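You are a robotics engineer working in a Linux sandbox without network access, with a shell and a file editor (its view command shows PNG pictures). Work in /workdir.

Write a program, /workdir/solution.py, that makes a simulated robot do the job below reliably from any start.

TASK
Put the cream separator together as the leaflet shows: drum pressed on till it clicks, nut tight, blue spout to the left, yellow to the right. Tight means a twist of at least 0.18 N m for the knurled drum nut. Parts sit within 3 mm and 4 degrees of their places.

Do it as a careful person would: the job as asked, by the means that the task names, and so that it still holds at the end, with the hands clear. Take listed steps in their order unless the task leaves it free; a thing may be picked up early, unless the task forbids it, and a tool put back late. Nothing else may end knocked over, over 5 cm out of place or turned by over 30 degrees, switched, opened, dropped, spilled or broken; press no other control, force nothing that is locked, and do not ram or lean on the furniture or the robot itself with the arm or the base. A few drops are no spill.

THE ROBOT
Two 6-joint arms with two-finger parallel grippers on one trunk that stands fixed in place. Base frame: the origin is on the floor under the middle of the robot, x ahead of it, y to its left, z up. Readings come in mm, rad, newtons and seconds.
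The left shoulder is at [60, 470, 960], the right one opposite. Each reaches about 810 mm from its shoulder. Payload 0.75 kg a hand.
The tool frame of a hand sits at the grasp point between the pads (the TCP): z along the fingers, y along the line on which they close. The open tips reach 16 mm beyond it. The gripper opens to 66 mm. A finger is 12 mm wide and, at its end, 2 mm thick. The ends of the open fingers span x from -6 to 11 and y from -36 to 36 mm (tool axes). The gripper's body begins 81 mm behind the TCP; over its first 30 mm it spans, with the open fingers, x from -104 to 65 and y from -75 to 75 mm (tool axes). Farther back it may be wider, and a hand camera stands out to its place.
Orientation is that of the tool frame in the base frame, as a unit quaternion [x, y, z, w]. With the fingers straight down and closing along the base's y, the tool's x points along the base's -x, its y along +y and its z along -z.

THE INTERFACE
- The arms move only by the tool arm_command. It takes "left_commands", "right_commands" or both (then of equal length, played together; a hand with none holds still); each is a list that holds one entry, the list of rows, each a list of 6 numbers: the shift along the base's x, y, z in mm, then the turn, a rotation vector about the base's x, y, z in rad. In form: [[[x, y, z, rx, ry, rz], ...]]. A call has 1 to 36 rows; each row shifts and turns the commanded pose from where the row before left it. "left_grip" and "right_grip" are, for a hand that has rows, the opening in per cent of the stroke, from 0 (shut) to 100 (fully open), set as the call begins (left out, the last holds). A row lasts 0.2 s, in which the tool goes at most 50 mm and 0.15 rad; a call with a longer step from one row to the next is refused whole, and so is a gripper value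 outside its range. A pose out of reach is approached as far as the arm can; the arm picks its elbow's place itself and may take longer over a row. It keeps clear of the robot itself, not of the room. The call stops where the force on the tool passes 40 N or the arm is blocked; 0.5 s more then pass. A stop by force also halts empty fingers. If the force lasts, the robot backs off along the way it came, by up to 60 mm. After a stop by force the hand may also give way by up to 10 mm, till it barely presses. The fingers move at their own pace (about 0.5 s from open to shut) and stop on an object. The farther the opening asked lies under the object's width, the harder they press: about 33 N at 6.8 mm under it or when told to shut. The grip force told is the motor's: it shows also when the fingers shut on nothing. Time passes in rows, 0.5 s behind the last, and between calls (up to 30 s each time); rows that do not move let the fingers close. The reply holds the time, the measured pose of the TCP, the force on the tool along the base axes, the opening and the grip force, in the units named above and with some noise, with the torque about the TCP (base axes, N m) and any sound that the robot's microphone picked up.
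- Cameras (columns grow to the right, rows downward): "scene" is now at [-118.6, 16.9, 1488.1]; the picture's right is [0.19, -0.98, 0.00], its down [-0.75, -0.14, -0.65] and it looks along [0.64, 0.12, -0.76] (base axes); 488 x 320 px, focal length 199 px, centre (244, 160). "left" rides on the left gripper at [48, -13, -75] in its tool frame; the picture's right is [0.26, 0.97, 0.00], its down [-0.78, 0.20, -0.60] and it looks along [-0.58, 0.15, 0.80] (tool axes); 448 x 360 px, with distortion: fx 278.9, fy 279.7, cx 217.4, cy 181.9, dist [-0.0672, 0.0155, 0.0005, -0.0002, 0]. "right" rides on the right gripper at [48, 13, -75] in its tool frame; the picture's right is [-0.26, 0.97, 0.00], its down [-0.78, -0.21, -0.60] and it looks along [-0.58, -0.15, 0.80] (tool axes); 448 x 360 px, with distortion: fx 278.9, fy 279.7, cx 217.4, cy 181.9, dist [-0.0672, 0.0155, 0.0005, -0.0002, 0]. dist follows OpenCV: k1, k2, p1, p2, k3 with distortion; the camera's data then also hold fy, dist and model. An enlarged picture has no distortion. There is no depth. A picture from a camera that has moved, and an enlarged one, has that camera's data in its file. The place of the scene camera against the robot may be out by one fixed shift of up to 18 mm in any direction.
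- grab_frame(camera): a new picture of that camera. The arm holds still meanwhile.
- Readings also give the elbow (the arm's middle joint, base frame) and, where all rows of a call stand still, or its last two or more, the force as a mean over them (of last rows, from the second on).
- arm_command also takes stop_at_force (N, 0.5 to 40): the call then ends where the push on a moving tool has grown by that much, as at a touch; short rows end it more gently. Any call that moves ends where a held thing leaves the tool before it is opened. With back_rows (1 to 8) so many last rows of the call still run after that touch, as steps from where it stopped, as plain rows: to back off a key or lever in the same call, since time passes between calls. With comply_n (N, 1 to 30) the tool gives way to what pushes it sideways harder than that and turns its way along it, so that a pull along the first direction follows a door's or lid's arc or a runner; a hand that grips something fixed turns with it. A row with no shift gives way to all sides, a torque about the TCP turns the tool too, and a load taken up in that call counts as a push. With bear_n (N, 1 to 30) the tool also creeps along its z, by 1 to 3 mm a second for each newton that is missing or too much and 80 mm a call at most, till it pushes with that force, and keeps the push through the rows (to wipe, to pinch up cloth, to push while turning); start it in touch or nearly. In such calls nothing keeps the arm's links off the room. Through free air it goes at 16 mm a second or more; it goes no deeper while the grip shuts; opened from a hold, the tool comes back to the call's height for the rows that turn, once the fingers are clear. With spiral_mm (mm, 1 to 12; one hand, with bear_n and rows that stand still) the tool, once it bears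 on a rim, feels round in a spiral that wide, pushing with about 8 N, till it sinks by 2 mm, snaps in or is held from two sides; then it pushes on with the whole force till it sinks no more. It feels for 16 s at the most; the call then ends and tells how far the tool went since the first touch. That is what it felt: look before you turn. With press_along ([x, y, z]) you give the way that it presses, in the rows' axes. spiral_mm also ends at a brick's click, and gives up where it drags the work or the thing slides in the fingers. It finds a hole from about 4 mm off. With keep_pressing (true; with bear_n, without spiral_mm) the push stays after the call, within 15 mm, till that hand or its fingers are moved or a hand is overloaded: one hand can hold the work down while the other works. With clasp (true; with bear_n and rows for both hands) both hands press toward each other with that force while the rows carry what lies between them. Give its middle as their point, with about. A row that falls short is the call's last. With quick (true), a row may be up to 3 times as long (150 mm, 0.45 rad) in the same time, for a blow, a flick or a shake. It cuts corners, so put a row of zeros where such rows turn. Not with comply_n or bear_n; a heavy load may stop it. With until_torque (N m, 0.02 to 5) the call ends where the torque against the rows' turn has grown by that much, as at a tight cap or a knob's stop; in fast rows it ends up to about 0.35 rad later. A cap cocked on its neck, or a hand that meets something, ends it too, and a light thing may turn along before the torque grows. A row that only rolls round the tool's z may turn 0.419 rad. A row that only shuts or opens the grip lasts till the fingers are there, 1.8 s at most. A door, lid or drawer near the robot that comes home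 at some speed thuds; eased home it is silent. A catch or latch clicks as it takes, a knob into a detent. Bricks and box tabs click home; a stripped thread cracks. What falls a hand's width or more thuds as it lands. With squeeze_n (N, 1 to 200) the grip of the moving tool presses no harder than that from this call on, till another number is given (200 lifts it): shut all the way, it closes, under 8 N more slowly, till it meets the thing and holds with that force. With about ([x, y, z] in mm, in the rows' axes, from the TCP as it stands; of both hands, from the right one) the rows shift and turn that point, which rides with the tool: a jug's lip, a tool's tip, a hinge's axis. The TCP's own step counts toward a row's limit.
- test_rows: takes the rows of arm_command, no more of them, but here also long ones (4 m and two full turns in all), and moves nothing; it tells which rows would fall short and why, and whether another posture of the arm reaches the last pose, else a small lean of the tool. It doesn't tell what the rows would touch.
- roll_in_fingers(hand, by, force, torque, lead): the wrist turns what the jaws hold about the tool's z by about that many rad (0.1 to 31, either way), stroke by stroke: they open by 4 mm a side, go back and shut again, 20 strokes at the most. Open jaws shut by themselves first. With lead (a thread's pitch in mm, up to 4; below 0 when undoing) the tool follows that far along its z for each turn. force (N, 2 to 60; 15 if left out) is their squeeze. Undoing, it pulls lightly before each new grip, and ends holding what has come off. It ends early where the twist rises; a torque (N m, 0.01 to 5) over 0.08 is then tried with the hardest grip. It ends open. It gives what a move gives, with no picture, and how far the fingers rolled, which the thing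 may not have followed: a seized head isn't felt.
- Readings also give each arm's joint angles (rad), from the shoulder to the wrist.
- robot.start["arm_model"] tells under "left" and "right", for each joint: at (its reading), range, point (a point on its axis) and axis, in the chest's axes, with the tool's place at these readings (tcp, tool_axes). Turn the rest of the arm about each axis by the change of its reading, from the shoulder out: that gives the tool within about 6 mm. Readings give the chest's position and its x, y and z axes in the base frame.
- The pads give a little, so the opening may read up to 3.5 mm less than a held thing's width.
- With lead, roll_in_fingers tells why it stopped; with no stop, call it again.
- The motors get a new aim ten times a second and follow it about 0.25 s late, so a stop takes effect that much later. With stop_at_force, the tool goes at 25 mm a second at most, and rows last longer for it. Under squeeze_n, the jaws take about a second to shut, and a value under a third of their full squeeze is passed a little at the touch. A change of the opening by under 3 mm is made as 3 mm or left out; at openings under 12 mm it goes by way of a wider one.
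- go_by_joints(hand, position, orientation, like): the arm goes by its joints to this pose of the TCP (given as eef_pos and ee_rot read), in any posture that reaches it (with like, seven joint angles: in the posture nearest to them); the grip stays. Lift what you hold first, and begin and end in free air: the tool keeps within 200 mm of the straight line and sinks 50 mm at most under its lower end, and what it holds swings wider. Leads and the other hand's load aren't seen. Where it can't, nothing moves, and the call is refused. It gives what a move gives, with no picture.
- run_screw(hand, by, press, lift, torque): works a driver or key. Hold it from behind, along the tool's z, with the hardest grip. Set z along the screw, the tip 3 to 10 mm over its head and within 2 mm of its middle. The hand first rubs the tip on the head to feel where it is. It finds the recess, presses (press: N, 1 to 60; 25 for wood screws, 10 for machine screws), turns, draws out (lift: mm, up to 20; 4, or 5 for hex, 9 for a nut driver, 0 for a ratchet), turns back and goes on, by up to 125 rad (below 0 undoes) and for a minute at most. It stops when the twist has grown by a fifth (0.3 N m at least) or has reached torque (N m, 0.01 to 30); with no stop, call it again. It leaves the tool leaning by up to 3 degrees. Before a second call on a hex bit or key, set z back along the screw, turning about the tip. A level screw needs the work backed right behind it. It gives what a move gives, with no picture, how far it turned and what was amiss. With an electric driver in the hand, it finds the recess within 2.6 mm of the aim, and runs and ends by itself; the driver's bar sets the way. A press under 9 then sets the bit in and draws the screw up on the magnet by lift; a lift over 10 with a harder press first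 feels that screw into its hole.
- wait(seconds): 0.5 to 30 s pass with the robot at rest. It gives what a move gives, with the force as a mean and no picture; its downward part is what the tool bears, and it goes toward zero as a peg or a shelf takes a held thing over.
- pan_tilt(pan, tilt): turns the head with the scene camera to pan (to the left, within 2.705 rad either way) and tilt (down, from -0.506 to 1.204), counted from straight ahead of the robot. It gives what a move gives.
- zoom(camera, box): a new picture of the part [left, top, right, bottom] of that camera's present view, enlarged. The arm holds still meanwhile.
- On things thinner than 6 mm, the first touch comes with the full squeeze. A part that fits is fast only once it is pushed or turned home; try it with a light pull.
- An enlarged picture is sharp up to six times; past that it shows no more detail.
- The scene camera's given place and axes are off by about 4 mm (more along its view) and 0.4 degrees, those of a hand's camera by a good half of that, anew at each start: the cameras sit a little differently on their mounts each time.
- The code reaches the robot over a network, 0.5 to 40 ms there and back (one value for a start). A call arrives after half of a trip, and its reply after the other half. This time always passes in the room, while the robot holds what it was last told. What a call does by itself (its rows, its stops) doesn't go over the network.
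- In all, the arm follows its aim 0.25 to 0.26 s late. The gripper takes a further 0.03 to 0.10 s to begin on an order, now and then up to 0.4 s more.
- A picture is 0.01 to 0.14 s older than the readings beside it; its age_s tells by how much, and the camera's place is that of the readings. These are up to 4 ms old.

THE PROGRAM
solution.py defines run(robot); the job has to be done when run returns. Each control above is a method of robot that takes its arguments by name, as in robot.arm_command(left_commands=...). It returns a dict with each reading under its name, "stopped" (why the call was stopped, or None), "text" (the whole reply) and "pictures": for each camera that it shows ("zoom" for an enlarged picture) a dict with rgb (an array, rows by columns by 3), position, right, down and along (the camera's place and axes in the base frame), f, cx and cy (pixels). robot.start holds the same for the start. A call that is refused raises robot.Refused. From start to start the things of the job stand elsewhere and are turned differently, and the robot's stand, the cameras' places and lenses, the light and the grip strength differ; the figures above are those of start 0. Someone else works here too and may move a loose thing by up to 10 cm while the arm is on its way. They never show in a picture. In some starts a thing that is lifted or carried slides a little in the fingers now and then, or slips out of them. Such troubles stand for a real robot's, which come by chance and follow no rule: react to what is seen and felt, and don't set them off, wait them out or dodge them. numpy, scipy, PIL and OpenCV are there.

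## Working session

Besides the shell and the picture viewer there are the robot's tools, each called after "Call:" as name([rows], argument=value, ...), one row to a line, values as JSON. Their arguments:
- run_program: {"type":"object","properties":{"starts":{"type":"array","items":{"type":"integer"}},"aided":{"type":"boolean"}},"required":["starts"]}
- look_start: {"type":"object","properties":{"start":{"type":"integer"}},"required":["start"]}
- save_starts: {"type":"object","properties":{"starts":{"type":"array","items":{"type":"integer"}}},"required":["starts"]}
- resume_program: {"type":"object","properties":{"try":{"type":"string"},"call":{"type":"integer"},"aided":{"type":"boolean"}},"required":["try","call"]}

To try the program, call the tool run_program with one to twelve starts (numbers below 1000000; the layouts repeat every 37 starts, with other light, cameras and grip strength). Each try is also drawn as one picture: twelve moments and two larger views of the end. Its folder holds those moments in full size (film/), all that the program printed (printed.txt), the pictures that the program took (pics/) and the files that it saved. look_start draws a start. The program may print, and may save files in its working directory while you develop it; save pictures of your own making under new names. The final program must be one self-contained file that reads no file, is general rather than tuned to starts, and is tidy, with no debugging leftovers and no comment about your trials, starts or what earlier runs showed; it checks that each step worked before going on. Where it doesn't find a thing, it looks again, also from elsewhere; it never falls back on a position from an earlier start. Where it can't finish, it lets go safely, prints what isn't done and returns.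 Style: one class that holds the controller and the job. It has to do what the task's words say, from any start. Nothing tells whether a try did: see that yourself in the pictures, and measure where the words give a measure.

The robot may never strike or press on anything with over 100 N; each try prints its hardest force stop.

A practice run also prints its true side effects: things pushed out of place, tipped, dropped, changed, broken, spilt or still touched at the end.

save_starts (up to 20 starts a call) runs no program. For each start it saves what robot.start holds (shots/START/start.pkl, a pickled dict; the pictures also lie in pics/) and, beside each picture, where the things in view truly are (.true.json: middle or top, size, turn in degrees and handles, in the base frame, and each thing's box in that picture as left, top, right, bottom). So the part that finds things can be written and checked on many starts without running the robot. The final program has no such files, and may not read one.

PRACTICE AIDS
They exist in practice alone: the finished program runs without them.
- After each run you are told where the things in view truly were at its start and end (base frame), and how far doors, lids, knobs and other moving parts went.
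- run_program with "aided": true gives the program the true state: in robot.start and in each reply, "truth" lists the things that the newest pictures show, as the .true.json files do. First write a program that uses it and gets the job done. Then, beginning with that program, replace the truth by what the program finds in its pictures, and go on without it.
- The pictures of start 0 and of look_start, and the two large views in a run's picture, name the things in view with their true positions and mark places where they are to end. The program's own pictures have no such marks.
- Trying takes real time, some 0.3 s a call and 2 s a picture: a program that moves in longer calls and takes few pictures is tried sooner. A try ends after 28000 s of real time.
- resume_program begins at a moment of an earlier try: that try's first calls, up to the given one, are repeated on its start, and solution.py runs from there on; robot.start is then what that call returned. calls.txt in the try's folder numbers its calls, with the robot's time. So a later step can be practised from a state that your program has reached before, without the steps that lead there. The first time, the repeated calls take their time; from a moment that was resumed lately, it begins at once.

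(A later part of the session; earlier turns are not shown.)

```bash
cd /workdir; cat src/a_head.py src/e_state.py src/f_fit.py
```

```text
"""Puts the cream separator together, guided by the head camera and both hand cameras.

Lengths are in mm, angles in rad, poses are 4 x 4 matrices. One filter holds everything that is
uncertain (camera errors, arm errors, the poses of the parts) and is fed by matching the outlines
of the parts' shapes against the edges in the pictures.
"""
import functools
import itertools
from types import SimpleNamespace as Record

import cv2
import numpy as np
from numpy.linalg import inv, norm
from scipy.spatial import ConvexHull, cKDTree
from scipy.spatial.transform import Rotation

PI = np.pi
UP = np.array([0.0, 0.0, 1.0])


# ---------------------------------------------------------------- poses

def frame(shift=(0, 0, 0), turn=(0, 0, 0)):
    pose = np.eye(4)
    pose[:3, :3] = cv2.Rodrigues(np.array(turn, float))[0]
    pose[:3, 3] = shift
    return pose


def twist(step):
    return frame(step[:3], step[3:])


def untwist(pose):
    return np.r_[pose[:3, 3], Rotation.from_matrix(pose[:3, :3]).as_rotvec()]


def about(axis, angle):
    """Turns about a coordinate axis, for one angle or an array of them."""
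    i, j = (axis + 1) % 3, (axis + 2) % 3
    pose = np.zeros(np.shape(angle) + (4, 4))
    pose[..., axis, axis] = pose[..., 3, 3] = 1
    pose[..., i, i] = pose[..., j, j] = np.cos(angle)
    pose[..., j, i] = np.sin(angle)
    pose[..., i, j] = -np.sin(angle)
    return pose


def moved(pose, points):
    return points @ pose[:3, :3].T + pose[:3, 3]


def raised(pose, height):
    return frame(height * UP) @ pose


def unit(vectors):
    return vectors / (norm(vectors, axis=-1, keepdims=True) + 1e-12)


def lean(pose):
    return np.arccos(np.clip(pose[2, 2], -1, 1))


def tool_pointing(heading, tilt):
    """The tool turned to a heading and tilted outward from straight down, closing level."""
    return about(2, heading) @ about(1, PI - tilt)


# ---------------------------------------------------------------- the arms

SHOULDERS = {"left": (60, 470, 960), "right": (60, -470, 960)}
OTHER = {"left": "right", "right": "left"}
SIDE = {"left": 1, "right": -1}
UPPER_ARM, FOREARM, WRIST_TO_TCP, ELBOW_BEND = 305.9, 300.0, 199.7, 0.1964
FLANGE = frame((WRIST_TO_TCP, 0, 0), (0, PI / 2, 0))
JOINT_AXES = (2, 1, 1, 0, 1, 2)
JOINT_LOW = np.array([-2.0, -1.5, 0.42, -2.6, 0.2, -2.7])
JOINT_HIGH = np.array([2.0, 1.2, 2.8, 2.6, 2.1, 2.7])
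JOINT_GIVE = np.array([2.8, 2.8, 2.8, 12, 10, 10]) / 1000      # rad per N m
JOINT_PLAY = np.array([4.3, 4, 7, 2.5, 2, 4.5]) / 1000         # rad that friction holds back
STROKE = 66.0
TRUNK_FRONT, TRUNK_TOP = 190.0, 850.0


def link_frames(q):
    """The frames of the six links in the shoulder's axes; the last is the tool's."""
    waist = about(2, q[0])
    upper = waist @ about(1, q[1] + ELBOW_BEND - PI / 2)
    fore = upper @ frame((UPPER_ARM, 0, 0), (0, q[2] - ELBOW_BEND, 0))
    roll = fore @ frame((FOREARM, 0, 0), (q[3], 0, 0))
    pitch = roll @ about(1, q[4])
    return [waist, upper, fore, roll, pitch, pitch @ about(0, q[5]) @ FLANGE]


def joint_angles(tool):
    """Joint angles for tool poses in the shoulder's axes; out of reach gives a straight elbow."""
    wrist = tool[..., :3, 3] - WRIST_TO_TCP * tool[..., :3, 2]
    span = norm(wrist, axis=-1)
    rise = np.arcsin(wrist[..., 2] / span)
    waist = np.arctan2(wrist[..., 1], wrist[..., 0])
    inner, outer = (np.arccos(np.clip((a * a + span ** 2 - b * b) / (2 * a * span), -1, 1))
                    for a, b in ((UPPER_ARM, FOREARM), (FOREARM, UPPER_ARM)))
    rest = about(1, rise - outer) @ about(2, -waist) @ tool @ inv(FLANGE)
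    return np.stack([waist, PI / 2 - ELBOW_BEND - rise - inner, inner + outer + ELBOW_BEND,
                     np.arctan2(rest[..., 1, 0], -rest[..., 2, 0]),
                     np.arccos(np.clip(rest[..., 0, 0], -1, 1)),
                     np.arctan2(rest[..., 0, 1], rest[..., 0, 2])], -1)


def joint_torques(links, point, force, first=6):
    """What a force (N) at a point does to the first so many joints, in N m."""
    axes = np.array([link[:3, k] for link, k in zip(links, JOINT_AXES)])
    arms = point - np.array([link[:3, 3] for link in links])
    return (np.cross(arms, force) * axes).sum(1) * (np.arange(6) < first) / 1000


def weight_torques(links):
    masses = ((0.8, 1, (153, 0, 0)), (0.9, 2, (180, 0, 0)), (0.7, 5, (-8, 0, -115)))
    return sum(joint_torques(links, moved(links[k], np.array(centre)), -9.81 * mass * UP, k + 1)
               for mass, k, centre in masses)


def bearing(hand, pose):
    """The heading from a hand's shoulder to a pose."""
    return np.arctan2(*(pose[:2, 3] - SHOULDERS[hand][:2])[::-1])


def within_range(q, slack=0.0):
    return ((q > JOINT_LOW - slack) & (q < JOINT_HIGH + slack)).all(-1)


def strain(q):
    """How awkward postures are; infinite beyond the joints' ranges."""
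    stretch = (q[..., 1] - 1.1) / 0.05, (0.95 - q[..., 2]) / 0.3, (0.56 - q[..., 2]) / 0.06, (0.6 - q[..., 4]) / 0.3
    cost = (np.maximum(0, stretch) ** 2).sum(0) + 0.5 * q[..., 3] ** 2 + 0.15 * q[..., 5] ** 2
    return np.where(within_range(q), cost, np.inf)


class Assembler:
    """The controller and the job."""

    def __init__(self, robot):
        self.robot = robot
        self.random = np.random.default_rng(0)
        keys = ["scene", *itertools.product(SIDE, ARM_ERRORS), *SHAPES]
        self.slot = {key: slice(6 * i, 6 * i + 6) for i, key in enumerate(keys)}
        self.state = np.zeros(6 * len(keys))
        self.cov = np.diag(np.r_[SCENE_ERROR, np.tile(np.ravel(list(ARM_ERRORS.values())), 2),
                                 np.zeros(6 * len(SHAPES))] ** 2)
        self.anchor = {}        # part -> (frame that its error counts in, its pose in that frame)
        self.held = {}          # part -> hand
        self.seated = []        # parts that ride with the motor
        self.facing = 0.0       # how far the separator's left and right are turned from the robot's
        self.handled = set()    # parts that may have fallen over
        self.move = None        # the move during which a hand grips something
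        self.clicks = 0
        self.read(robot.start)
        self.looked_from = dict(self.q)
        self.plain = {}         # camera -> (a plain picture, the camera's place on what carries it)
        for hand in SIDE:
            pic = picture(hand, robot.start["pictures"][hand])
            self.plain[hand] = pic, inv(self.reading[hand]) @ pic.given
        self.aim = {hand: self.command_for(hand, self.q[hand]) for hand in SIDE}
        self.trim = {hand: np.zeros(6) for hand in SIDE}
        self.opening = {hand: self.now[hand + "_gripper_width"] for hand in SIDE}

    # ------------------------------------------------------------ what is believed

    def read(self, reply):
        self.now = reply
        self.clicks += any(sound in str(reply.get("heard")) for sound in ("snap", "click"))
        self.reading = {hand: frame(reply[hand + "_eef_pos"],
                                    Rotation.from_quat(reply[hand + "_ee_rot"]).as_rotvec()) for hand in SIDE}
        self.q = {hand: joint_angles(inv(frame(SHOULDERS[hand])) @ self.reading[hand]) for hand in SIDE}

    def error(self, key, state=None):
        return (self.state if state is None else state)[self.slot[key]]

    def links(self, hand, q=None, state=None):
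        """The true poses of an arm's links at the given joint readings."""
        base = frame(SHOULDERS[hand]) @ twist(self.error((hand, "base"), state))
        links = [base @ link for link in link_frames(
            (self.q[hand] if q is None else q) + self.error((hand, "joints"), state))]
        return links[:5] + [links[5] @ twist(self.error((hand, "slack"), state))]

    def tool(self, hand, state=None):
        return self.links(hand, state=state)[5]

    def solve(self, hand, tools):
        """The joint readings at which the tool truly has the given poses."""
        base = frame(SHOULDERS[hand]) @ twist(self.error((hand, "base")))
        q = joint_angles(inv(base) @ tools @ inv(twist(self.error((hand, "slack")))))
        q[..., 2] = np.where(q[..., 2] < ELBOW_BEND + 0.1, 0, q[..., 2])
        return q - self.error((hand, "joints"))

    def camera(self, pic, state=None):
        if pic.camera == "scene":
            return pic.given @ twist(self.error("scene", state))
        return (self.tool(pic.camera, state) @ inv(self.reading[pic.camera]) @ pic.given
                @ twist(self.error((pic.camera, "mount"), state)))

    def pose(self, name, state=None):
        pivot, rest = self.anchor[name]
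        carrier = (self.tool(self.held[name], state) if name in self.held
                   else self.pose("motor", state) if name in self.seated else np.eye(4))
        return carrier @ pivot @ twist(self.error(name, state)) @ rest

    def assume(self, name, pose, spread, hand=None):
        """Begins a new belief about a part: resting, or riding with a hand (spread in tool axes)."""
        self.forget(name)
        if hand:
            self.held[name] = hand
            self.anchor[name] = np.eye(4), inv(self.tool(hand)) @ pose
        else:
            pivot = frame(moved(pose, SHAPES[name][0].centre))
            self.anchor[name] = pivot, inv(pivot) @ pose
        self.cov[self.slot[name], self.slot[name]] = np.diag(np.square(spread))

    def count_as_seated(self, name):
        self.assume(name, inv(self.pose("motor")) @ self.pose(name), RESTING)
        self.seated.append(name)

    def forget(self, name):
        self.seated = [other for other in self.seated if other != name]
        self.held.pop(name, None)
        self.anchor.pop(name, None)
        self.state[self.slot[name]] = self.cov[self.slot[name]] = self.cov[:, self.slot[name]] = 0

    def arm_bodies(self, hand, q=None, width=None):
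        """The bodies of an arm with their poses, the two fingers first."""
        links = self.links(hand, q)
        half = (self.now[hand + "_gripper_width"] if width is None else width) / 2
        fingers = [(FINGER, links[5] @ np.diag([1, side, 1, 1]) @ frame((0, half, 0))) for side in (1, -1)]
        return (fingers + [(body, links[5]) for body in PALM + [CAMERA_CASE[hand]]]
                + [(ARM_LINK, links[1]), (ARM_LINK, links[2])])

    def obstacles(self, pic, state=None):
        """Everything that may hide something from a picture's camera."""
        found = [entry for name in self.anchor for entry in as_obstacles(SHAPES[name], self.pose(name, state))]
        for hand in SIDE:
            shift = np.eye(4) if state is None else self.tool(hand, state) @ inv(self.tool(hand))
            bodies = self.arm_bodies(hand)[:2 if hand == pic.camera else None]
            found += [(body, inv(shift @ pose), 2.5 if body is FINGER else 5.0) for body, pose in bodies]
        return found

    # ------------------------------------------------------------ fitting shapes to pictures

    def sensitivity(self, pose_of, keys, state):
        """How a pose shifts and turns in the room with each entry of the state."""
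        rates, back = np.zeros((6, len(state))), inv(pose_of(state))
        for key in keys:
            for i in range(self.slot[key].start, self.slot[key].stop):
                change = pose_of(state + 1e-6 * (np.arange(len(state)) == i)) @ back - np.eye(4)
                rates[:, i] = change[(0, 1, 2, 2, 0, 1), (3, 3, 3, 1, 2, 0)] / 1e-6
        return rates

    def views(self, pics, names, state):
        """One record for each body in each picture: its visible outline and what moves it there."""
        def arm(hand):
            return [(hand, kind) for kind in ARM_ERRORS] if hand in SIDE else []

        found, part_rates = [], {}
        for pic in pics:
            camera, obstacles = self.camera(pic, state), self.obstacles(pic, state)
            camera_rates = self.sensitivity(lambda s: self.camera(pic, s), arm(pic.camera) or ["scene"], state)
            for name, body in ((name, body) for name in names for body in SHAPES[name]):
                pose = self.pose(name, state)
                points, tangents = visible_outline(pic, camera, [body], pose, obstacles)
                if len(points) < 8:
                    continue
                if name not in part_rates:
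                    keys = [name] + arm(self.held.get(name)) + ["motor"] * (name in self.seated)
                    part_rates[name] = self.sensitivity(lambda s: self.pose(name, s), keys, state)
                scale = pic.focal[0] / np.median(norm(moved(pose, points) - camera[:3, 3], axis=1))
                found.append(Record(pic=pic, name=name, body=body, points=points, tangents=tangents, scale=scale,
                                    rates=part_rates[name] - camera_rates, quality=0.0))
        return found

    def traced(self, view, state):
        """A view's pixels and normals, and the pixels' rates with the part's shift and turn."""
        pose = self.pose(view.name, state)
        points = moved(pose, view.points)
        pixels, normals, rates = trace(view.pic, self.camera(view.pic, state), points,
                                       view.tangents @ pose[:3, :3].T)
        return pixels, normals, np.concatenate([rates, np.cross(points[:, None], rates)], -1)

    def search(self, views, state):
        """Samples the state within its uncertainty for the one whose outlines lie best on edges."""
        values, vectors = np.linalg.eigh(self.cov)
        root = vectors * np.sqrt(values.clip(0))
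        every, parts = 1 + sum(len(view.points) for view in views) // 300, []
        for view in views:
            pixels, normals, rates = (array[::every] for array in self.traced(view, state))
            parts.append((view.pic, pixels, normals, rates @ (view.rates @ root)))
        across = np.vstack([(normals[..., None] * rates).sum(1) for _, _, normals, rates in parts])
        _, sway, ways = np.linalg.svd(across / np.sqrt(len(across)), full_matrices=False)
        if sway[0] < 1.5:
            return state
        ways, sway = ways[sway > 0.4][:10], sway[sway > 0.4][:10]
        blur = 2 ** int(np.clip(np.log2(sway[0] / 2.5), 1, 3))
        trials = self.random.normal(size=(int(np.clip(300 * np.prod(np.maximum(sway / blur, 1)), 600, 12000)),
                                          len(sway))) * 1.2
        while True:
            trials = trials.astype(np.float32)
            score = sum(agreement(pic, (rates @ ways.T).astype(np.float32) @ trials.T
                                  + pixels[..., None].astype(np.float32), normals, max(blur, 1.2))
                        for pic, pixels, normals, rates in parts) / len(across) - 0.004 * (trials ** 2).sum(1)
            best = trials[np.argsort(-score)[:25]]
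            if blur < 1:
                return state + root @ ways.T @ best[0]
            spread = np.minimum(0.6 * blur / sway, 0.6)
            trials = np.vstack([best] + [best + spread * self.random.normal(size=best.shape) for _ in range(30)])
            blur /= 1.7

    def refine(self, views, state):
        """Pulls the outlines on to the nearest edges; gives the new state and what was learnt."""
        size = len(state)
        for reach in (3.5, 2.5, 2.0):
            rows = []
            for view in views:
                pixels, normals, rates = self.traced(view, state)
                coarse = max(1.0, 0.4 * view.scale)
                gaps, clear = nearest_edges(view.pic, pixels, normals, reach * coarse)
                rows.append((view, (normals[..., None] * rates).sum(1), gaps, clear, coarse))
            start = state
            for _ in range(3):
                information, pull = np.zeros((size, size)), np.zeros(size)
                for view, rates, gaps, clear, coarse in rows:
                    rest = (gaps - rates @ (view.rates @ (state - start))) / coarse
                    view.quality = np.mean((clear > 0) * np.exp(-rest ** 2))
                    weights = (clear / (1 + (rest / (0.3 * reach)) ** 2) ** 2 * min(1, 30 / len(gaps))
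                               / (0.3 ** 2 + (0.2 * view.scale) ** 2))
                    own = rates.T @ (rates * weights[:, None])
                    information += view.rates.T @ own @ view.rates
                    pull += view.rates.T @ (rates.T @ (weights * gaps) + own @ (view.rates @ (start - self.state)))
                state = self.state + np.linalg.solve(np.eye(size) + self.cov @ information, self.cov @ pull)
        return state, information

    def fit(self, pics, names):
        """Updates the belief from the parts that match their pictures; gives all the views."""
        views = self.views(pics, names, self.state)
        if not views:
            return views
        state = self.search(views, self.state)
        if state is not self.state:
            views = self.views(pics, names, state)
        state, information = self.refine(views, state)
        good = [view for view in views if view.quality > MATCHED]
        if good:
            if len(good) < len(views):
                state, information = self.refine(good, state)
            cov = np.linalg.solve(np.eye(len(state)) + self.cov @ information, self.cov)
            self.state, self.cov = state, (cov + cov.T) / 2
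        return views
```

```bash
cd /workdir; cat src/g_find.py src/h_motion.py
```

```text
    # ------------------------------------------------------------ finding things

    def ground(self, points):
        """The height of the board or the table under the points."""
        if "board" not in self.anchor:
            return np.full(points.shape[:-1], TABLE + BOARD_THICKNESS)
        on_board = (abs(points[..., :2] - self.pose("board")[:2, 3]) < BOARD_HALF).all(-1)
        return TABLE + BOARD_THICKNESS * on_board

    def resting(self, name, spot, attitude):
        """The pose of a part with its middle over a spot, lowered on to the ground."""
        pose = frame((*(spot[:2] - moved(attitude, SHAPES[name][0].centre)[:2]), 0)) @ attitude
        points = moved(pose, SPARSE[name])
        return raised(pose, self.ground(spot) - moved(pose, SKINS[name])[:, 2].min()
                      if np.ptp(self.ground(points)) == 0 else (self.ground(points) - points[:, 2]).max())

    def colour(self, pic, name, state):
        camera = self.camera(pic, state)
        points = moved(self.pose(name, state), SPARSE[name][:600])
        points = points + unit(camera[:3, 3] - points)
        points = points[in_picture(pic, moved(inv(camera), points))]
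        points = points[unhidden(points, camera[:3, 3], self.obstacles(pic, state))]
        if len(points) < 5:
            return None
        columns, rows = project(pic, moved(inv(camera), points)).round().astype(int).T
        red, green, blue = np.log(np.median(pic.rgb[rows, columns], 0) + 1.0)
        return np.array([(red + green + blue) / 3, red - blue, green - (red + blue) / 2])

    def colour_match(self, pic, name, state):
        colour, board = (self.colour(pic, key, state) if key in self.anchor else None for key in (name, "board"))
        if colour is None or board is None:
            return 1.0
        return 1 / (1 + norm((colour - board - COLOURS[name]) / (0.8, 0.6, 0.25)) ** 4)

    def unexplained(self, pic):
        """The picture without the edges of the things that are known already."""
        to_camera, covered = inv(self.camera(pic)), np.zeros(pic.field.shape, np.uint8)
        bodies = [(body, self.pose(name)) for name in self.anchor if name != "board" for body in SHAPES[name]]
        for hand in SIDE:
            bodies += self.arm_bodies(hand)[:2 if hand == pic.camera else None]
        for body, pose in bodies:
            points = moved(to_camera @ pose, body.skin[::len(body.skin) // 1500 + 1])
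            points = points[(points[:, 2] > 25) & (abs(points[:, :2]).max(1) < 1.3 * points[:, 2])]
            if len(points):
                cv2.fillConvexPoly(covered, cv2.convexHull(project(pic, points).round().astype(np.int32)), 1)
        field = pic.field * (cv2.dilate(covered, np.ones((5, 5))) == 0)
        return Record(**{**vars(pic), "field": field, "blurred": {}})

    def proposals(self, pic, name, attitudes, low, high):
        """The likeliest resting poses of a part within a rectangle, best first."""
        pic, camera, found = self.unexplained(pic), self.camera(pic), []
        bodies = SHAPES[name][:1] if name.endswith("spout") else SHAPES[name]
        counts = np.ceil((high - low) / 160).astype(int)
        cell = (high - low) / counts
        offsets = np.stack(np.meshgrid(*(np.arange(-c / 2, c / 2, 4) for c in cell), [0]), -1).reshape(-1, 3)
        for index, attitude in itertools.product(np.ndindex(*counts), attitudes):
            spot = np.r_[low + (np.array(index) + 0.5) * cell, 0]
            pose = frame(spot - moved(attitude, bodies[0].centre)) @ attitude
            pose = raised(pose, self.ground(spot) - moved(pose, SPARSE[name])[:, 2].min())
            points, tangents = visible_outline(pic, camera, bodies, pose, as_obstacles(bodies, pose), 7)
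            if len(points) < 8:
                continue
            points = moved(pose, points)
            normals = trace(pic, camera, points, tangents @ pose[:3, :3].T)[1]
            shifts = offsets + np.outer(self.ground(spot + offsets) - self.ground(spot), UP)
            local = (moved(inv(camera), points).astype(np.float32)[:, None]
                     + (shifts @ camera[:3, :3]).astype(np.float32))
            scores = agreement(pic, project(pic, local).transpose(0, 2, 1), normals, 2.5) / (len(points) + 10)
            for _ in range(2):
                best = scores.argmax()
                found.append((scores[best], spot + offsets[best], attitude))
                scores[norm(offsets - offsets[best], axis=1) < 25] = -1
        chosen = []
        for _, spot, attitude in sorted(found, key=lambda entry: -entry[0]):
            if len(chosen) < 10 and all(norm(spot - other) > 15 or abs(attitude - turned).max() > 0.5
                                        for other, turned in chosen):
                chosen.append((spot, attitude))
        return chosen

    def spout_heading(self, pic, name, pose):
        """The pose of a spout, turned so that its tube lies where the picture shows one."""
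        def score(trial):
            points, tangents = visible_outline(pic, camera, SHAPES[name][1:], trial,
                                               as_obstacles(SHAPES[name], trial), 3)
            pixels, normals, _ = trace(pic, camera, moved(trial, points), tangents @ trial[:3, :3].T)
            return agreement(pic, pixels[..., None], normals, 2.5)[0] / (len(points) + 10)

        camera = self.camera(pic)
        return max(pose @ about(2, np.radians(np.arange(0, 360, 3))), key=score)

    def guesses(self, pic, name, spot, attitude):
        """Poses near a proposal with their spreads: lying level, and propped on something."""
        pose = self.resting(name, spot, attitude)
        spin = 0.0 if name in ROUND and abs(attitude[2, 2]) > 0.99 else 0.1
        if name.endswith("spout"):
            pose = self.spout_heading(pic, name, pose)
        level = raised(pose, self.ground(spot) - moved(pose, SKINS[name])[:, 2].min())
        if abs(attitude[2, 2]) < 0.99 and name != "leaflet":
            return [(pose, (5, 5, 4, 0.15, 0.15, 0.1))]
        found = [(level, (5, 5, 0.3, 0.003, 0.003, spin))]
        if name in COLOURS and "board" in self.anchor and name != "leaflet":
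            away = spot[:2] - self.pose("board")[:2, 3]
            beyond = abs(away) - BOARD_HALF
            foot = norm(SKINS[name][moved(attitude, SKINS[name])[:, 2] < 1 + moved(
                attitude, SKINS[name])[:, 2].min(), :2], axis=1).max()
            if -10 < beyond.max() < foot + 10:
                outward = np.r_[np.sign(away) * (beyond == beyond.max()), 0]
                slope = np.arctan(BOARD_THICKNESS / (foot + max(beyond.max(), 0)))
                tipped = frame(turn=slope * np.cross(UP, outward)) @ frame(turn=untwist(pose)[3:])
                found.append((self.resting(name, spot, tipped), (5, 5, 2, 0.08, 0.08, spin)))
        return found

    def find(self, name, pics, ways, low, high):
        """Searches a rectangle for a part in groups of attitudes; the first picture proposes, all judge."""
        self.forget(name)
        best, most = None, 0.0
        for spot, attitude in [entry for way in ways for entry in self.proposals(pics[0], name, way, low, high)]:
            for pose, spread in self.guesses(pics[0], name, spot, attitude):
                self.assume(name, pose, spread)
                views = self.views(pics, [name], self.state)
                if views:
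                    state = self.search(views, self.state)
                    views = self.views(pics, [name], state)
                if views:
                    state, _ = self.refine(views, state)
                    count = sum(len(view.points) for view in views)
                    quality = (sum(view.quality * len(view.points) for view in views) / count
                               * self.colour_match(pics[0], name, state))
                    evidence = (quality - 0.35) * np.sqrt(count)
                    if quality > 0.45 and evidence > max(most, 1.0):
                        best, most = (self.pose(name, state), spread), evidence
                self.forget(name)
        if best:
            self.assume(name, best[0], np.array(best[1]) * 0.6)
            self.fit(pics, [name])
        return most

    # ------------------------------------------------------------ moving

    def command_for(self, hand, q, sense=0.0, push=0.0):
        """The pose to command so that the soft joints, moving in a sense, rest at q and push down."""
        links = link_frames(q)
        weight, effort = weight_torques(links), joint_torques(links, links[5][:3, 3], -push * UP)
        play = JOINT_PLAY + (0, 0.001 * abs(weight[1]), 0, 0, 0, 0)
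        sense = np.clip(sense + effort / 0.1, -1, 1)
        return frame(SHOULDERS[hand]) @ link_frames(q + JOINT_GIVE * (effort - weight) + play * sense)[5]

    def send(self, hand, poses, **options):
        """Plays commanded poses as rows; tells whether they all ran."""
        rows = []
        for pose in poses:
            step = np.r_[(pose - self.aim[hand])[:3, 3], untwist(pose @ inv(self.aim[hand]))[3:]]
            count = int(max(norm(step[:3]) / 48, norm(step[3:]) / 0.145)) + 1
            rows += [(step / count).tolist()] * count
            self.aim[hand] = pose
        for first in range(0, len(rows), 36):
            self.read(self.robot.arm_command(**{hand + "_commands": [rows[first:first + 36]]}, **options))
            if self.now["stopped"] or "out of reach" in self.now["text"]:
                for halted in SIDE if self.now["stopped"] else [hand]:
                    self.aim[halted], self.trim[halted] = self.command_for(halted, self.q[halted]), np.zeros(6)
                return False
        return True

    def drive(self, hand, path, speed=30.0, push=0.0, learn=True, **options):
        """Follows joint angles from where the arm is, at so many mm a row, easing in and out."""
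        fine = [self.q[hand]]
        for q in path:
            fine += list(np.linspace(fine[-1], q, int(abs(q - fine[-1]).max() / 0.05) + 2)[1:])
        tools = [link_frames(q)[5] for q in fine]
        steps = np.array([untwist(inv(a) @ b) for a, b in zip(tools, tools[1:])])
        way = np.r_[0, np.cumsum(np.maximum(norm(steps[:, :3], axis=1) / speed, norm(steps[:, 3:], axis=1) / 0.11))]
        count = int(way[-1]) + (3 if way[-1] > 1.5 else 2)
        pace = np.minimum(np.minimum(np.arange(count), np.arange(count)[::-1]) + 1, 3)
        marks = np.cumsum(pace) / pace.sum() * way[-1]
        poses, last, sense = [], fine[0], np.zeros(6)
        for q in np.stack([np.interp(marks, way, column) for column in np.transpose(fine)], 1):
            sense = np.clip(sense + (q - last) / (0.001, 0.001, 0.002, 0.003, 0.003, 0.004), -1, 1)
            poses.append(self.command_for(hand, q + self.trim[hand], sense, push))
            last = q
        done = self.send(hand, poses, **options)
        if done and learn:
            self.trim[hand] += 0.3 * np.clip(fine[-1] - self.q[hand], -0.012, 0.012)
        return done

    def grip(self, hand, opening, **options):
        self.opening[hand] = opening
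        self.send(hand, [self.aim[hand]] * 3, **{hand + "_grip": min(100 * opening / STROKE, 100)}, **options)
        return self.now[hand + "_gripper_width"]

    def line(self, hand, start, end):
        """Joint angles along a straight move of the tool, or None if it leaves the joints' ranges."""
        step = untwist(inv(start) @ end)
        shares = np.linspace(0, 1, int(norm(step[:3]) / 8 + norm(step[3:]) / 0.1) + 2)[1:]
        path = self.solve(hand, np.array([start @ twist(share * step) for share in shares]))
        return list(path) if within_range(path, 0.08).all() else None

    def slide(self, hand, tool, speed=12.0, **options):
        """Moves the tool straight to a pose."""
        path = self.line(hand, self.tool(hand), tool)
        return path is not None and self.drive(hand, path, speed, **options)

    def settle(self, hand, tool, sideways=0.8, upright=2.0):
        """Corrects until the tool is at a pose, within so many mm; tells whether it got near."""
        def miss():
            now = self.tool(hand)
            return norm(np.r_[(now - tool)[:3, 3] / (sideways, sideways, upright), untwist(inv(tool) @ now)[3:] / 0.02])

        for tolerance in (1, 1, 1, 1.2, 1.4, 1.7):
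            if miss() < tolerance or not self.slide(hand, tool):
                break
        return miss() < 3

    # ------------------------------------------------------------ keeping clear

    def terrain(self, hand=None, without=None, extra=()):
        """Height maps of all that stands in a hand's way, with a narrow and a wide margin."""
        spots = MAP_CORNER + MAP_CELL * (np.indices(MAP_SHAPE).transpose(1, 2, 0) + 0.5)
        heights = np.where(spots[..., 0] < TRUNK_FRONT, TRUNK_TOP, self.ground(spots)).astype(np.float32)
        clouds = [moved(self.pose(name), SKINS[name]) for name in self.anchor
                  if name not in (without, "board") and self.held.get(name, "") != hand]
        if hand:
            clouds += [moved(pose, body.skin) + shift for body, pose in self.arm_bodies(OTHER[hand])
                       for shift in ((8, 8, 8), (8, -8, 8), (-8, 8, 8), (-8, -8, 8))]
        points = np.vstack(clouds + list(extra))
        np.maximum.at(heights, map_cells(points), points[:, 2].astype(np.float32))
        return Record(narrow=cv2.dilate(heights, np.ones((3, 3))) + 1.0,
                      wide=cv2.dilate(heights, cv2.getStructuringElement(cv2.MORPH_ELLIPSE, (15, 15))) + 12.0)

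    def hand_points(self, hand, width):
        """Points on a hand in tool axes, with the part that it holds."""
        finger = FINGER.skin + (0, width / 2, 0)
        palm = [body.skin + 3 * unit(body.skin - body.centre) for body in PALM + [CAMERA_CASE[hand]]]
        return np.vstack([finger, finger * (1, -1, 1)] + palm)

    def clearance(self, hand, q, points, heights):
        """How far the given points of the tool and the forearm stay above a height map."""
        links = self.links(hand, q)
        points = np.vstack([moved(links[5], points), moved(links[2], ARM_LINK.skin)])
        return (points[:, 2] - heights[map_cells(points)]).min()

    def route(self, hand, goal, opening):
        """A clear path to the joint angles: straight, or by way of raised ends."""
        terrain = self.terrain(hand)
        points = np.vstack([self.hand_points(hand, opening)] + [
            moved(inv(self.tool(hand)) @ self.pose(name), SPARSE[name]) for name in self.held
            if self.held[name] == hand])

        def exits(q):
            tool = self.links(hand, q)[5]
            homeward = unit(np.r_[SHOULDERS[hand][:2] - tool[:2, 3], 0])
            floor = min(0, self.clearance(hand, q, points, terrain.narrow)) - 0.5
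            for rise, back in ((0, 0), (25, 0), (50, 0), (50, 40), (90, 0), (90, 50), (90, 110), (140, 0),
                               (140, 70), (140, 150), (200, 0), (200, 100), (200, 200), (270, 120), (30, 100)):
                path = self.line(hand, tool, frame(rise * UP + back * homeward) @ tool)
                if (path is not None and self.clearance(hand, path[-1], points, terrain.wide) > 0
                        and all(self.clearance(hand, p, points, terrain.narrow) > floor for p in path)):
                    yield rise + back, path

        def free(a, b):
            return all(self.clearance(hand, q, points, terrain.wide) > 0
                       for q in np.linspace(a, b, int((abs(b - a) @ (60, 50, 35, 20, 20, 12))) + 2))

        pairs = sorted(itertools.product(exits(self.q[hand]), exits(goal)), key=lambda pair: pair[0][0] + pair[1][0])
        for detour in ([], [PARKED[hand] * (0, 1, 1, 1, 1, 1) + (goal[0], 0, 0, 0, 0, 0)], [PARKED[hand]]):
            for (_, out), (_, back) in pairs:
                stops = [out[-1], *detour, back[-1]]
                if all(free(a, b) for a, b in zip(stops, stops[1:])):
                    return out + detour + back[::-1] + [goal]
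        return None

    def travel(self, hand, goal, opening=None):
        """Takes a hand to the joint angles through free air; an empty one changes its opening there."""
        width = self.now[hand + "_gripper_width"]
        path = self.route(hand, goal, width if opening is None else opening)
        if path is None:
            return False
        if opening is not None and abs(opening - width) > 2:
            self.grip(hand, opening)
        return self.drive(hand, path)

    def park(self, hand):
        return abs(self.q[hand] - PARKED[hand]).max() < 0.1 or self.travel(hand, PARKED[hand])
```

```bash
cd /workdir; cat src/i_plan.py src/j_look.py
```

```text
    # ------------------------------------------------------------ planning

    def seat(self, name):
        """A part's place, halfway between the motor's axis and that of the part which takes it."""
        guide = GUIDES[name] if GUIDES.get(name) in self.seated else "motor"
        middle = (self.pose("motor") + self.pose(guide))[:2, 3] / 2
        return frame((*middle, self.pose("motor")[2, 3] + SEATS[name]), (0, 0, HEADINGS.get(name, 0) + self.facing))

    def rest(self, name):
        """Where a part comes to rest when it is set on: the nut stays at the top of its thread."""
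        return raised(self.seat(name), THREAD * (name == "nut"))

    def goals(self, name):
        """The poses in which a part may be set on the separator, with what speaks against each."""
        seat = raised(self.rest(name), DROPS.get(name, 0))
        if name == "stopper":
            return [(seat @ turn, 0 if i % 18 == 0 else 12) for i, turn in enumerate(TURNS)]
        return [(seat, 0)]

    def stages(self, name, terrain):
        """Poses on free parts of the board where a part can be put down to be taken anew."""
        attitudes = TURNS[:1] if name in ROUND else TURNS[::3]
        if name == "stopper":
            attitudes = [*TURNS[:18:2], *(attitudes @ LYING[0])]
        elif lean(self.pose(name)) > 0.8:
            attitudes = [*attitudes, *(TURNS[::3] @ frame(turn=untwist(self.pose(name))[3:]))]
        board, found = self.pose("board")[:3, 3], []
        for x, y in itertools.product(np.arange(-140, 70, 25), np.arange(-330, 331, 30)):
            for attitude in attitudes:
                shift = board + (x, y, -moved(attitude, DENSE[name])[:, 2].min())
                points = moved(attitude, SPARSE[name][:400]) + shift
                foot = points[points[:, 2] < board[2] + 3]
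                if ((abs(foot - board)[:, :2] < BOARD_HALF + (15 if name in WIDE else -8)).all()
                        and terrain.wide[map_cells(points)].max() < board[2] + 13):
                    found.append(frame(shift) @ attitude)
        found.sort(key=lambda pose: pose[0, 3] + 0.4 * abs(pose[1, 3]))
        return [(found[i], 4.0) for i in self.random.permutation(min(len(found), 800))[:150]]

    @staticmethod
    def hover_height(name, pose, terrain):
        """How far a part has to rise from a pose to be free of what is under it."""
        points = moved(pose, SPARSE[name])
        return max(terrain.narrow[map_cells(points)].max() - points[:, 2].min(), 5) + 9

    def way_in(self, hand, tool, kind, terrain, part):
        """The pose from which the open hand can come straight to a grip on a part's points, if there is one."""
        points = self.hand_points(hand, kind.opening)
        there = moved(tool, points)
        if (there[:, 2] < terrain.narrow[map_cells(there)]).any() or touches(hand, tool, kind.opening, part):
            return None
        for upward in (0, 0.6, 3):
            away = unit(upward * UP - tool[:3, 2])
            path = self.line(hand, tool, frame(45 * away) @ tool)
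            if (path is not None and within_range(path[-1])
                    and all(self.clearance(hand, q, points, terrain.narrow) > 0 for q in path)
                    and not any(touches(hand, frame(way * away) @ tool, kind.opening, part) for way in range(9, 46, 9))):
                return frame(45 * away) @ tool
        return None

    def terminal(self, name, pose, cost, terrain, picking=False):
        """A pose of a part at one end of a move, with what speaks against each hand, kind of grip and turn there."""
        kinds = grips_of(name)
        tools = pose @ np.array([kind.ready if picking else kind.tools for kind in kinds])
        rises = (0, self.hover_height(name, pose, terrain))
        costs = np.array([sum(strain(self.solve(hand, raised(tools, rise))) for rise in rises) for hand in SIDE])
        costs += np.array([[np.inf if kind.slewed and pose[2, 2] < 0.9 else kind.cost] for kind in kinds])
        return Record(pose=pose, tools=tools, terrain=terrain, tried=set(),
                      costs=np.where(tools[..., 2, 2] > -0.05, np.inf, costs / 2 + cost))

    def plan(self, name, limit, before=(), after=(), whim=0.0):
        """A part's next move: straight to the separator if that costs under a limit, else the cheapest way.

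        Points that are to be kept clear of may be given for the time before it is taken, and after.
        A whim adds chance to the costs, so that a move which failed isn't tried in the same way again.
        """
        def pooled(ends):
            costs = np.min([end.costs for end in ends], 0)
            return costs.min(-1, keepdims=True) if name in ROUND else costs

        def leg(origin, ends):
            """The cheapest way from one end to any of some others: at both, the end and (hand, kind, turn)."""
            total = pooled([origin]) + pooled(ends)
            hand, kind, turn = np.unravel_index(total.argmin(), total.shape)
            turns = slice(None) if name in ROUND else turn
            return [(end, (hand, kind, end.costs[hand, kind].argmin() if name in ROUND else turn))
                    for end in (origin, min(ends, key=lambda end: end.costs[hand, kind, turns].min()))]

        def clear(end, grip):
            if grip not in end.tried:
                end.tried.add(grip)
                if self.way_in(hands[grip[0]], end.tools[grip[1:]], kinds[grip[1]], end.terrain,
                               moved(end.pose, DENSE[name])) is None:
                    end.costs[grip] = np.inf
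            return end.costs[grip] < np.inf

        hands, kinds, later = list(SIDE), grips_of(name), self.terrain(without=name, extra=after)
        start = self.terminal(name, self.pose(name), 0, self.terrain(without=name, extra=before), True)
        start.costs += whim * self.random.random(start.costs.shape[:2] + (1,))
        goals, stages = [self.terminal(name, *goal, later) for goal in self.goals(name)], None
        for _ in range(4000):
            here, onward = pooled([start]), pooled(goals)
            cost, via = (here + onward).min() if limit else np.inf, None
            if cost > limit and stages is None:
                stages = [self.terminal(name, *stage, later) for stage in self.stages(name, later)]
            for stage in stages or []:
                there = pooled([stage])
                total = (here + there).min() + (there + onward).min()
                if total < cost:
                    cost, via = total, stage
            if cost == np.inf:
                return None
            steps = leg(start, goals) if via is None else leg(start, [via]) + leg(via, goals)
            if all(clear(*step) for step in steps):
                (_, (hand, kind, turn)), (end, (_, _, end_turn)) = steps[:2]
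                hold = kinds[kind].tools[turn]
                return Record(name=name, hand=hands[hand], kind=kinds[kind], start=start.pose, hold=hold,
                              tool=kinds[kind].ready[turn], final=via is None, cost=cost,
                              goal=end.tools[kind, end_turn] @ inv(hold))
        return None

    # ------------------------------------------------------------ looking

    def snap(self, camera, box=None):
        if box is None:
            return self.robot.grab_frame(camera=camera)["pictures"][camera]
        return self.robot.zoom(camera=camera, box=[int(edge) for edge in box])["pictures"]["zoom"]

    def lens(self, camera):
        """A camera's plain picture from before, moved to where the camera is now."""
        pic, mount = self.plain[camera]
        return Record(**{**vars(pic), "given": self.reading.get(camera, np.eye(4)) @ mount})

    def focus(self, camera, points):
        """A picture that is enlarged as far as the given points allow."""
        lens = self.lens(camera)
        pixels = project(lens, moved(inv(self.camera(lens)), points))
        low, high = pixels.min(0), pixels.max(0)
        share = max(((high - low + 24) / lens.size).max(), 1 / 6 if camera == "scene" else 1 / 3)
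        if share > 0.8:
            return picture(camera, self.snap(camera))
        half = np.round(lens.size * share / 2)
        middle = np.clip(np.round((low + high) / 2), half, lens.size - half)
        return picture(camera, self.snap(camera, [*(middle - half), *(middle + half)]))

    def overview(self):
        """The whole work place from the head, put together from six enlarged pictures."""
        width, height = self.lens("scene").size // 4
        tiles = [[self.snap("scene", (left, top, left + width, top + height))
                  for left in width // 2 + width * np.arange(3)] for top in (height - 10, 2 * height - 10)]
        return picture("scene", {**tiles[0][0], "rgb": np.vstack([np.hstack([tile["rgb"] for tile in row])
                                                                  for row in tiles])})

    def loosen(self, key, spread):
        self.cov[self.slot[key], self.slot[key]] += np.diag(np.square(spread))

    def loosen_turn(self, name, point, spread):
        """Allows for a part having turned about the upright through one of its points."""
        pose = twist(self.error(name)) @ self.anchor[name][1]
        way = spread * np.r_[np.cross(moved(pose, point), pose[:3, 2]), pose[:3, 2]]
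        self.cov[self.slot[name], self.slot[name]] += np.outer(way, way)

    def age(self):
        """Lets go of what was known about an arm's error in a posture that it has left."""
        for hand in SIDE:
            change, slot = norm(self.q[hand] - self.looked_from[hand]), self.slot[hand, "slack"]
            kept = np.exp(-change / 0.4)
            self.state[slot] *= kept
            self.cov[slot] *= kept
            self.cov[:, slot] *= kept
            self.loosen((hand, "slack"), np.array(ARM_ERRORS["slack"]) * np.sqrt(1.02 - kept ** 2))
            self.loosen((hand, "joints"), np.full(6, 0.001 * np.sqrt(change)))
            self.looked_from[hand] = self.q[hand]

    def match(self, pics, name):
        """Fits all known things to the pictures; gives how well each body of one of them matches, if in view."""
        self.age()
        views, qualities = self.fit(pics, [key for key in self.anchor if key != "leaflet"]), []
        for body in SHAPES[name]:
            shares = [view.quality for view in views if view.body is body for _ in view.points]
            if len(shares) > 15:
                qualities.append(np.mean(shares))
        return qualities or [0.0]

    def look(self, name, cameras, spread, wider=None, around=None):
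        """Measures a part that may have shifted by a spread, or at worst by a wider one."""
        points = moved(self.pose(name), SPARSE[name])
        points = points if around is None else np.vstack([points, around])
        pics = [self.focus(camera, points) for camera in cameras]
        self.loosen(name, spread)
        before = self.state, self.cov.copy()
        qualities = self.match(pics, name)
        if min(qualities) < WELL_MATCHED and wider is not None:
            first, (self.state, self.cov) = (self.state, self.cov), before
            self.loosen(name, wider)
            self.loosen_turn(name, np.zeros(3), 0.0 if name in ROUND else 0.1)
            second = self.match(pics, name)
            if np.mean(second) > max(np.mean(qualities) + 0.05, MATCHED):
                return True
            self.state, self.cov = first
        return qualities[0] > MATCHED

    def viewpoints(self, hand, target, distances, elevations):
        """Clear postures in which a hand's camera looks at a point, with their bearings and elevations."""
        heading = bearing(hand, frame(target))
        place, axis = map(np.array, CAMERA_MOUNT[hand])
        terrain, points, found = self.terrain(hand), self.hand_points(hand, STROKE)[::5], []
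        for swing, elevation, distance in itertools.product(np.radians(np.arange(-60, 61, 15)), elevations, distances):
            tool = tool_pointing(heading + swing, PI / 2 - elevation - np.arctan2(-axis[0], axis[2]))
            tool[:3, 3] = target - moved(tool, place + distance * unit(axis))
            q = self.solve(hand, tool)
            if strain(q) < 3 and self.clearance(hand, q, points, terrain.wide) > 15:
                found.append(Record(q=q, eye=moved(tool, place), distance=distance, swing=swing, elevation=elevation))
        return found

    def watch(self, hand, name):
        """Brings a hand to where its camera sees a part from the side, across the head's view."""
        points = moved(self.pose(name), SPARSE[name][:150])
        target, head = points.mean(0), self.camera(self.lens("scene"))[:3, 3]
        obstacles = [entry for entry in self.obstacles(self.lens(hand)) if entry[0] is not FINGER]
        foot = points[points[:, 2] < points[:, 2].min() + 20]

        def merit(view):
            seen = unhidden(foot + 3 * unit(view.eye - foot), view.eye, obstacles).mean()
            across = norm(np.cross(unit(view.eye - target), unit(head - target)))
            return 4 * min(seen, 0.4) + 2 * across - view.distance / 300 - 0.3 * strain(view.q)

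        views = self.viewpoints(hand, target, (260, 320, 400), np.radians((15, 25, 35, 45)))
        return any(self.travel(hand, view.q, STROKE) for view in sorted(views, key=merit, reverse=True)[:3])

    # ------------------------------------------------------------ taking stock

    def find_motor(self, pic):
        """Finds the motor, by which all other places are then reckoned."""
        prior = self.state.copy(), self.cov.copy()
        if not self.find("motor", [pic], [TURNS[:1]], np.array([380.0, -300]), np.array([720.0, 300])):
            return False
        motor, (self.state, self.cov) = frame((*self.pose("motor")[:2, 3], TABLE + BOARD_THICKNESS)), prior
        self.assume("motor", motor, np.zeros(6))
        self.assume("board", motor @ frame((-50, 0, 0)), (2, 2, 0, 0, 0, 0))
        self.assume("holder", motor @ frame((40, 145, 0)), (2, 2, 0, 0, 0, 0))
        self.match([pic], "motor")
        return True

    def find_loose(self, name, pics):
        """Searches the whole work place for a part in the ways that it can stand or lie."""
        middle = self.pose("board")[:2, 3]
        if name == "leaflet":
            return self.find(name, pics, [about(2, np.radians(np.arange(-24, 25, 3))) @ about(1, 0.53)],
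                             middle + (220, -500), middle + (440, 200))
        ways = [TURNS[:1]]
        if name == "stopper":
            ways = [TURNS[:18:2]] + [TURNS[::2] @ lying for lying in LYING]
        elif name in self.handled:
            ways += [TURNS[::2] @ about(0, tilt) for tilt in TIPPED.get(name, [])]
        return self.find(name, pics, ways, middle - (215, 530), middle + (310, 530))

    def search_for(self, name, overview):
        """Looks for a part with the hands' cameras, from one place after another."""
        middle = self.pose("board")[:3, 3]
        for spot, hand in itertools.product(((170, 0, 0), (0, 250, 0), (0, -250, 0), (-100, 0, 0)), SIDE):
            views = self.viewpoints(hand, middle + spot, (380, 460), np.radians((35, 45, 55)))
            view = min(views, key=lambda view: strain(view.q) - 2 * view.elevation, default=None)
            if view and self.travel(hand, view.q, STROKE):
                pic = picture(hand, self.snap(hand))
                self.match([pic], "motor")
                found = self.find_loose(name, [pic, overview])
                self.park(hand)
                if found:
                    return True
        return False

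    def astray(self, overview):
        """The loose things whose places are unknown, or which the picture doesn't show there."""
        self.age()
        views = self.fit([overview], [name for name in self.anchor if name != "leaflet"])
        return [name for name in ("motor", *BY_SIZE) if name not in self.seated and (
            name not in self.anchor or any(view.quality < 0.3 and len(view.points) > 20 for view in views
                                           if view.body is SHAPES[name][0]))]

    def take_stock(self):
        """Looks over the work place and finds anew whatever has been moved."""
        if not self.astray(self.overview()):
            return
        for hand in SIDE:
            self.park(hand)
        overview = self.overview()
        lost = self.astray(overview)
        if "motor" in lost:
            lost.remove("motor")
            self.loosen("motor", (50, 50, 0, 0, 0, 0))
            self.match([overview], "motor")
        for name in lost:
            self.forget(name)
        for name in [name for name in lost if not self.find_loose(name, [overview])]:
            self.search_for(name, overview)

    def calibrate(self, hand):
        """Learns an arm's errors from pictures of the things taken in different postures."""
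        views = self.viewpoints(hand, self.pose("motor")[:3, 3] + 80 * UP, (340, 400), np.radians((30, 40, 50)))
        for swing, elevation in ((0, 0.87), (0.6, 0.52), (-0.6, 0.52)):
            view = min(views, default=None,
                       key=lambda view: norm((view.swing - swing, view.elevation - elevation)) + view.distance / 1e3)
            if view and self.travel(hand, view.q + (0, 0, 0, 0, 0, 0.7 * swing), STROKE):
                self.match([picture(hand, self.snap(hand))], "motor")
        self.park(hand)

    def survey(self):
        """Finds the motor and the things around it, and learns the arms' errors."""
        for hand in SIDE:
            self.drive(hand, [PARKED[hand]])
        for pan, tilt in ((0.0, 0.87), (0.12, 0.8), (-0.12, 0.8)):
            self.read(self.robot.pan_tilt(pan=pan, tilt=tilt))
            pic = picture("scene", self.snap("scene"))
            self.plain["scene"] = pic, pic.given
            overview = self.overview()
            if self.find_motor(overview):
                break
        else:
            raise Stuck("the motor was not found")
        for name in ("leaflet", *BY_SIZE):
            self.find_loose(name, [overview])
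        for hand in SIDE:
            self.calibrate(hand)

    def motor_heading(self):
        """How far the motor is turned from facing the robot, by the side edges of its dark label."""
        angles, heights = np.meshgrid(np.radians(np.arange(-55, 55.1, 0.25)), np.arange(36, 67, 2.0))
        radii = np.interp(heights, *SHAPES["motor"][0].profile[2:6, ::-1].T)
        points = moved(self.pose("motor"), np.stack([-radii * np.cos(angles), -radii * np.sin(angles), heights], -1))
        pic = self.focus("scene", points[[0, -1]].reshape(-1, 3))
        pixels = project(pic, moved(inv(self.camera(pic)), points)).astype(np.float32)
        slope = np.gradient(np.median(cv2.remap(pic.tones[..., 0], pixels, None, cv2.INTER_LINEAR), 0))
        first, last = angles[0, slope.argmin()], angles[0, slope.argmax()]
        return (first + last) / 2 if abs(last - first - LABEL_WIDTH) < 0.06 else 0.0
```

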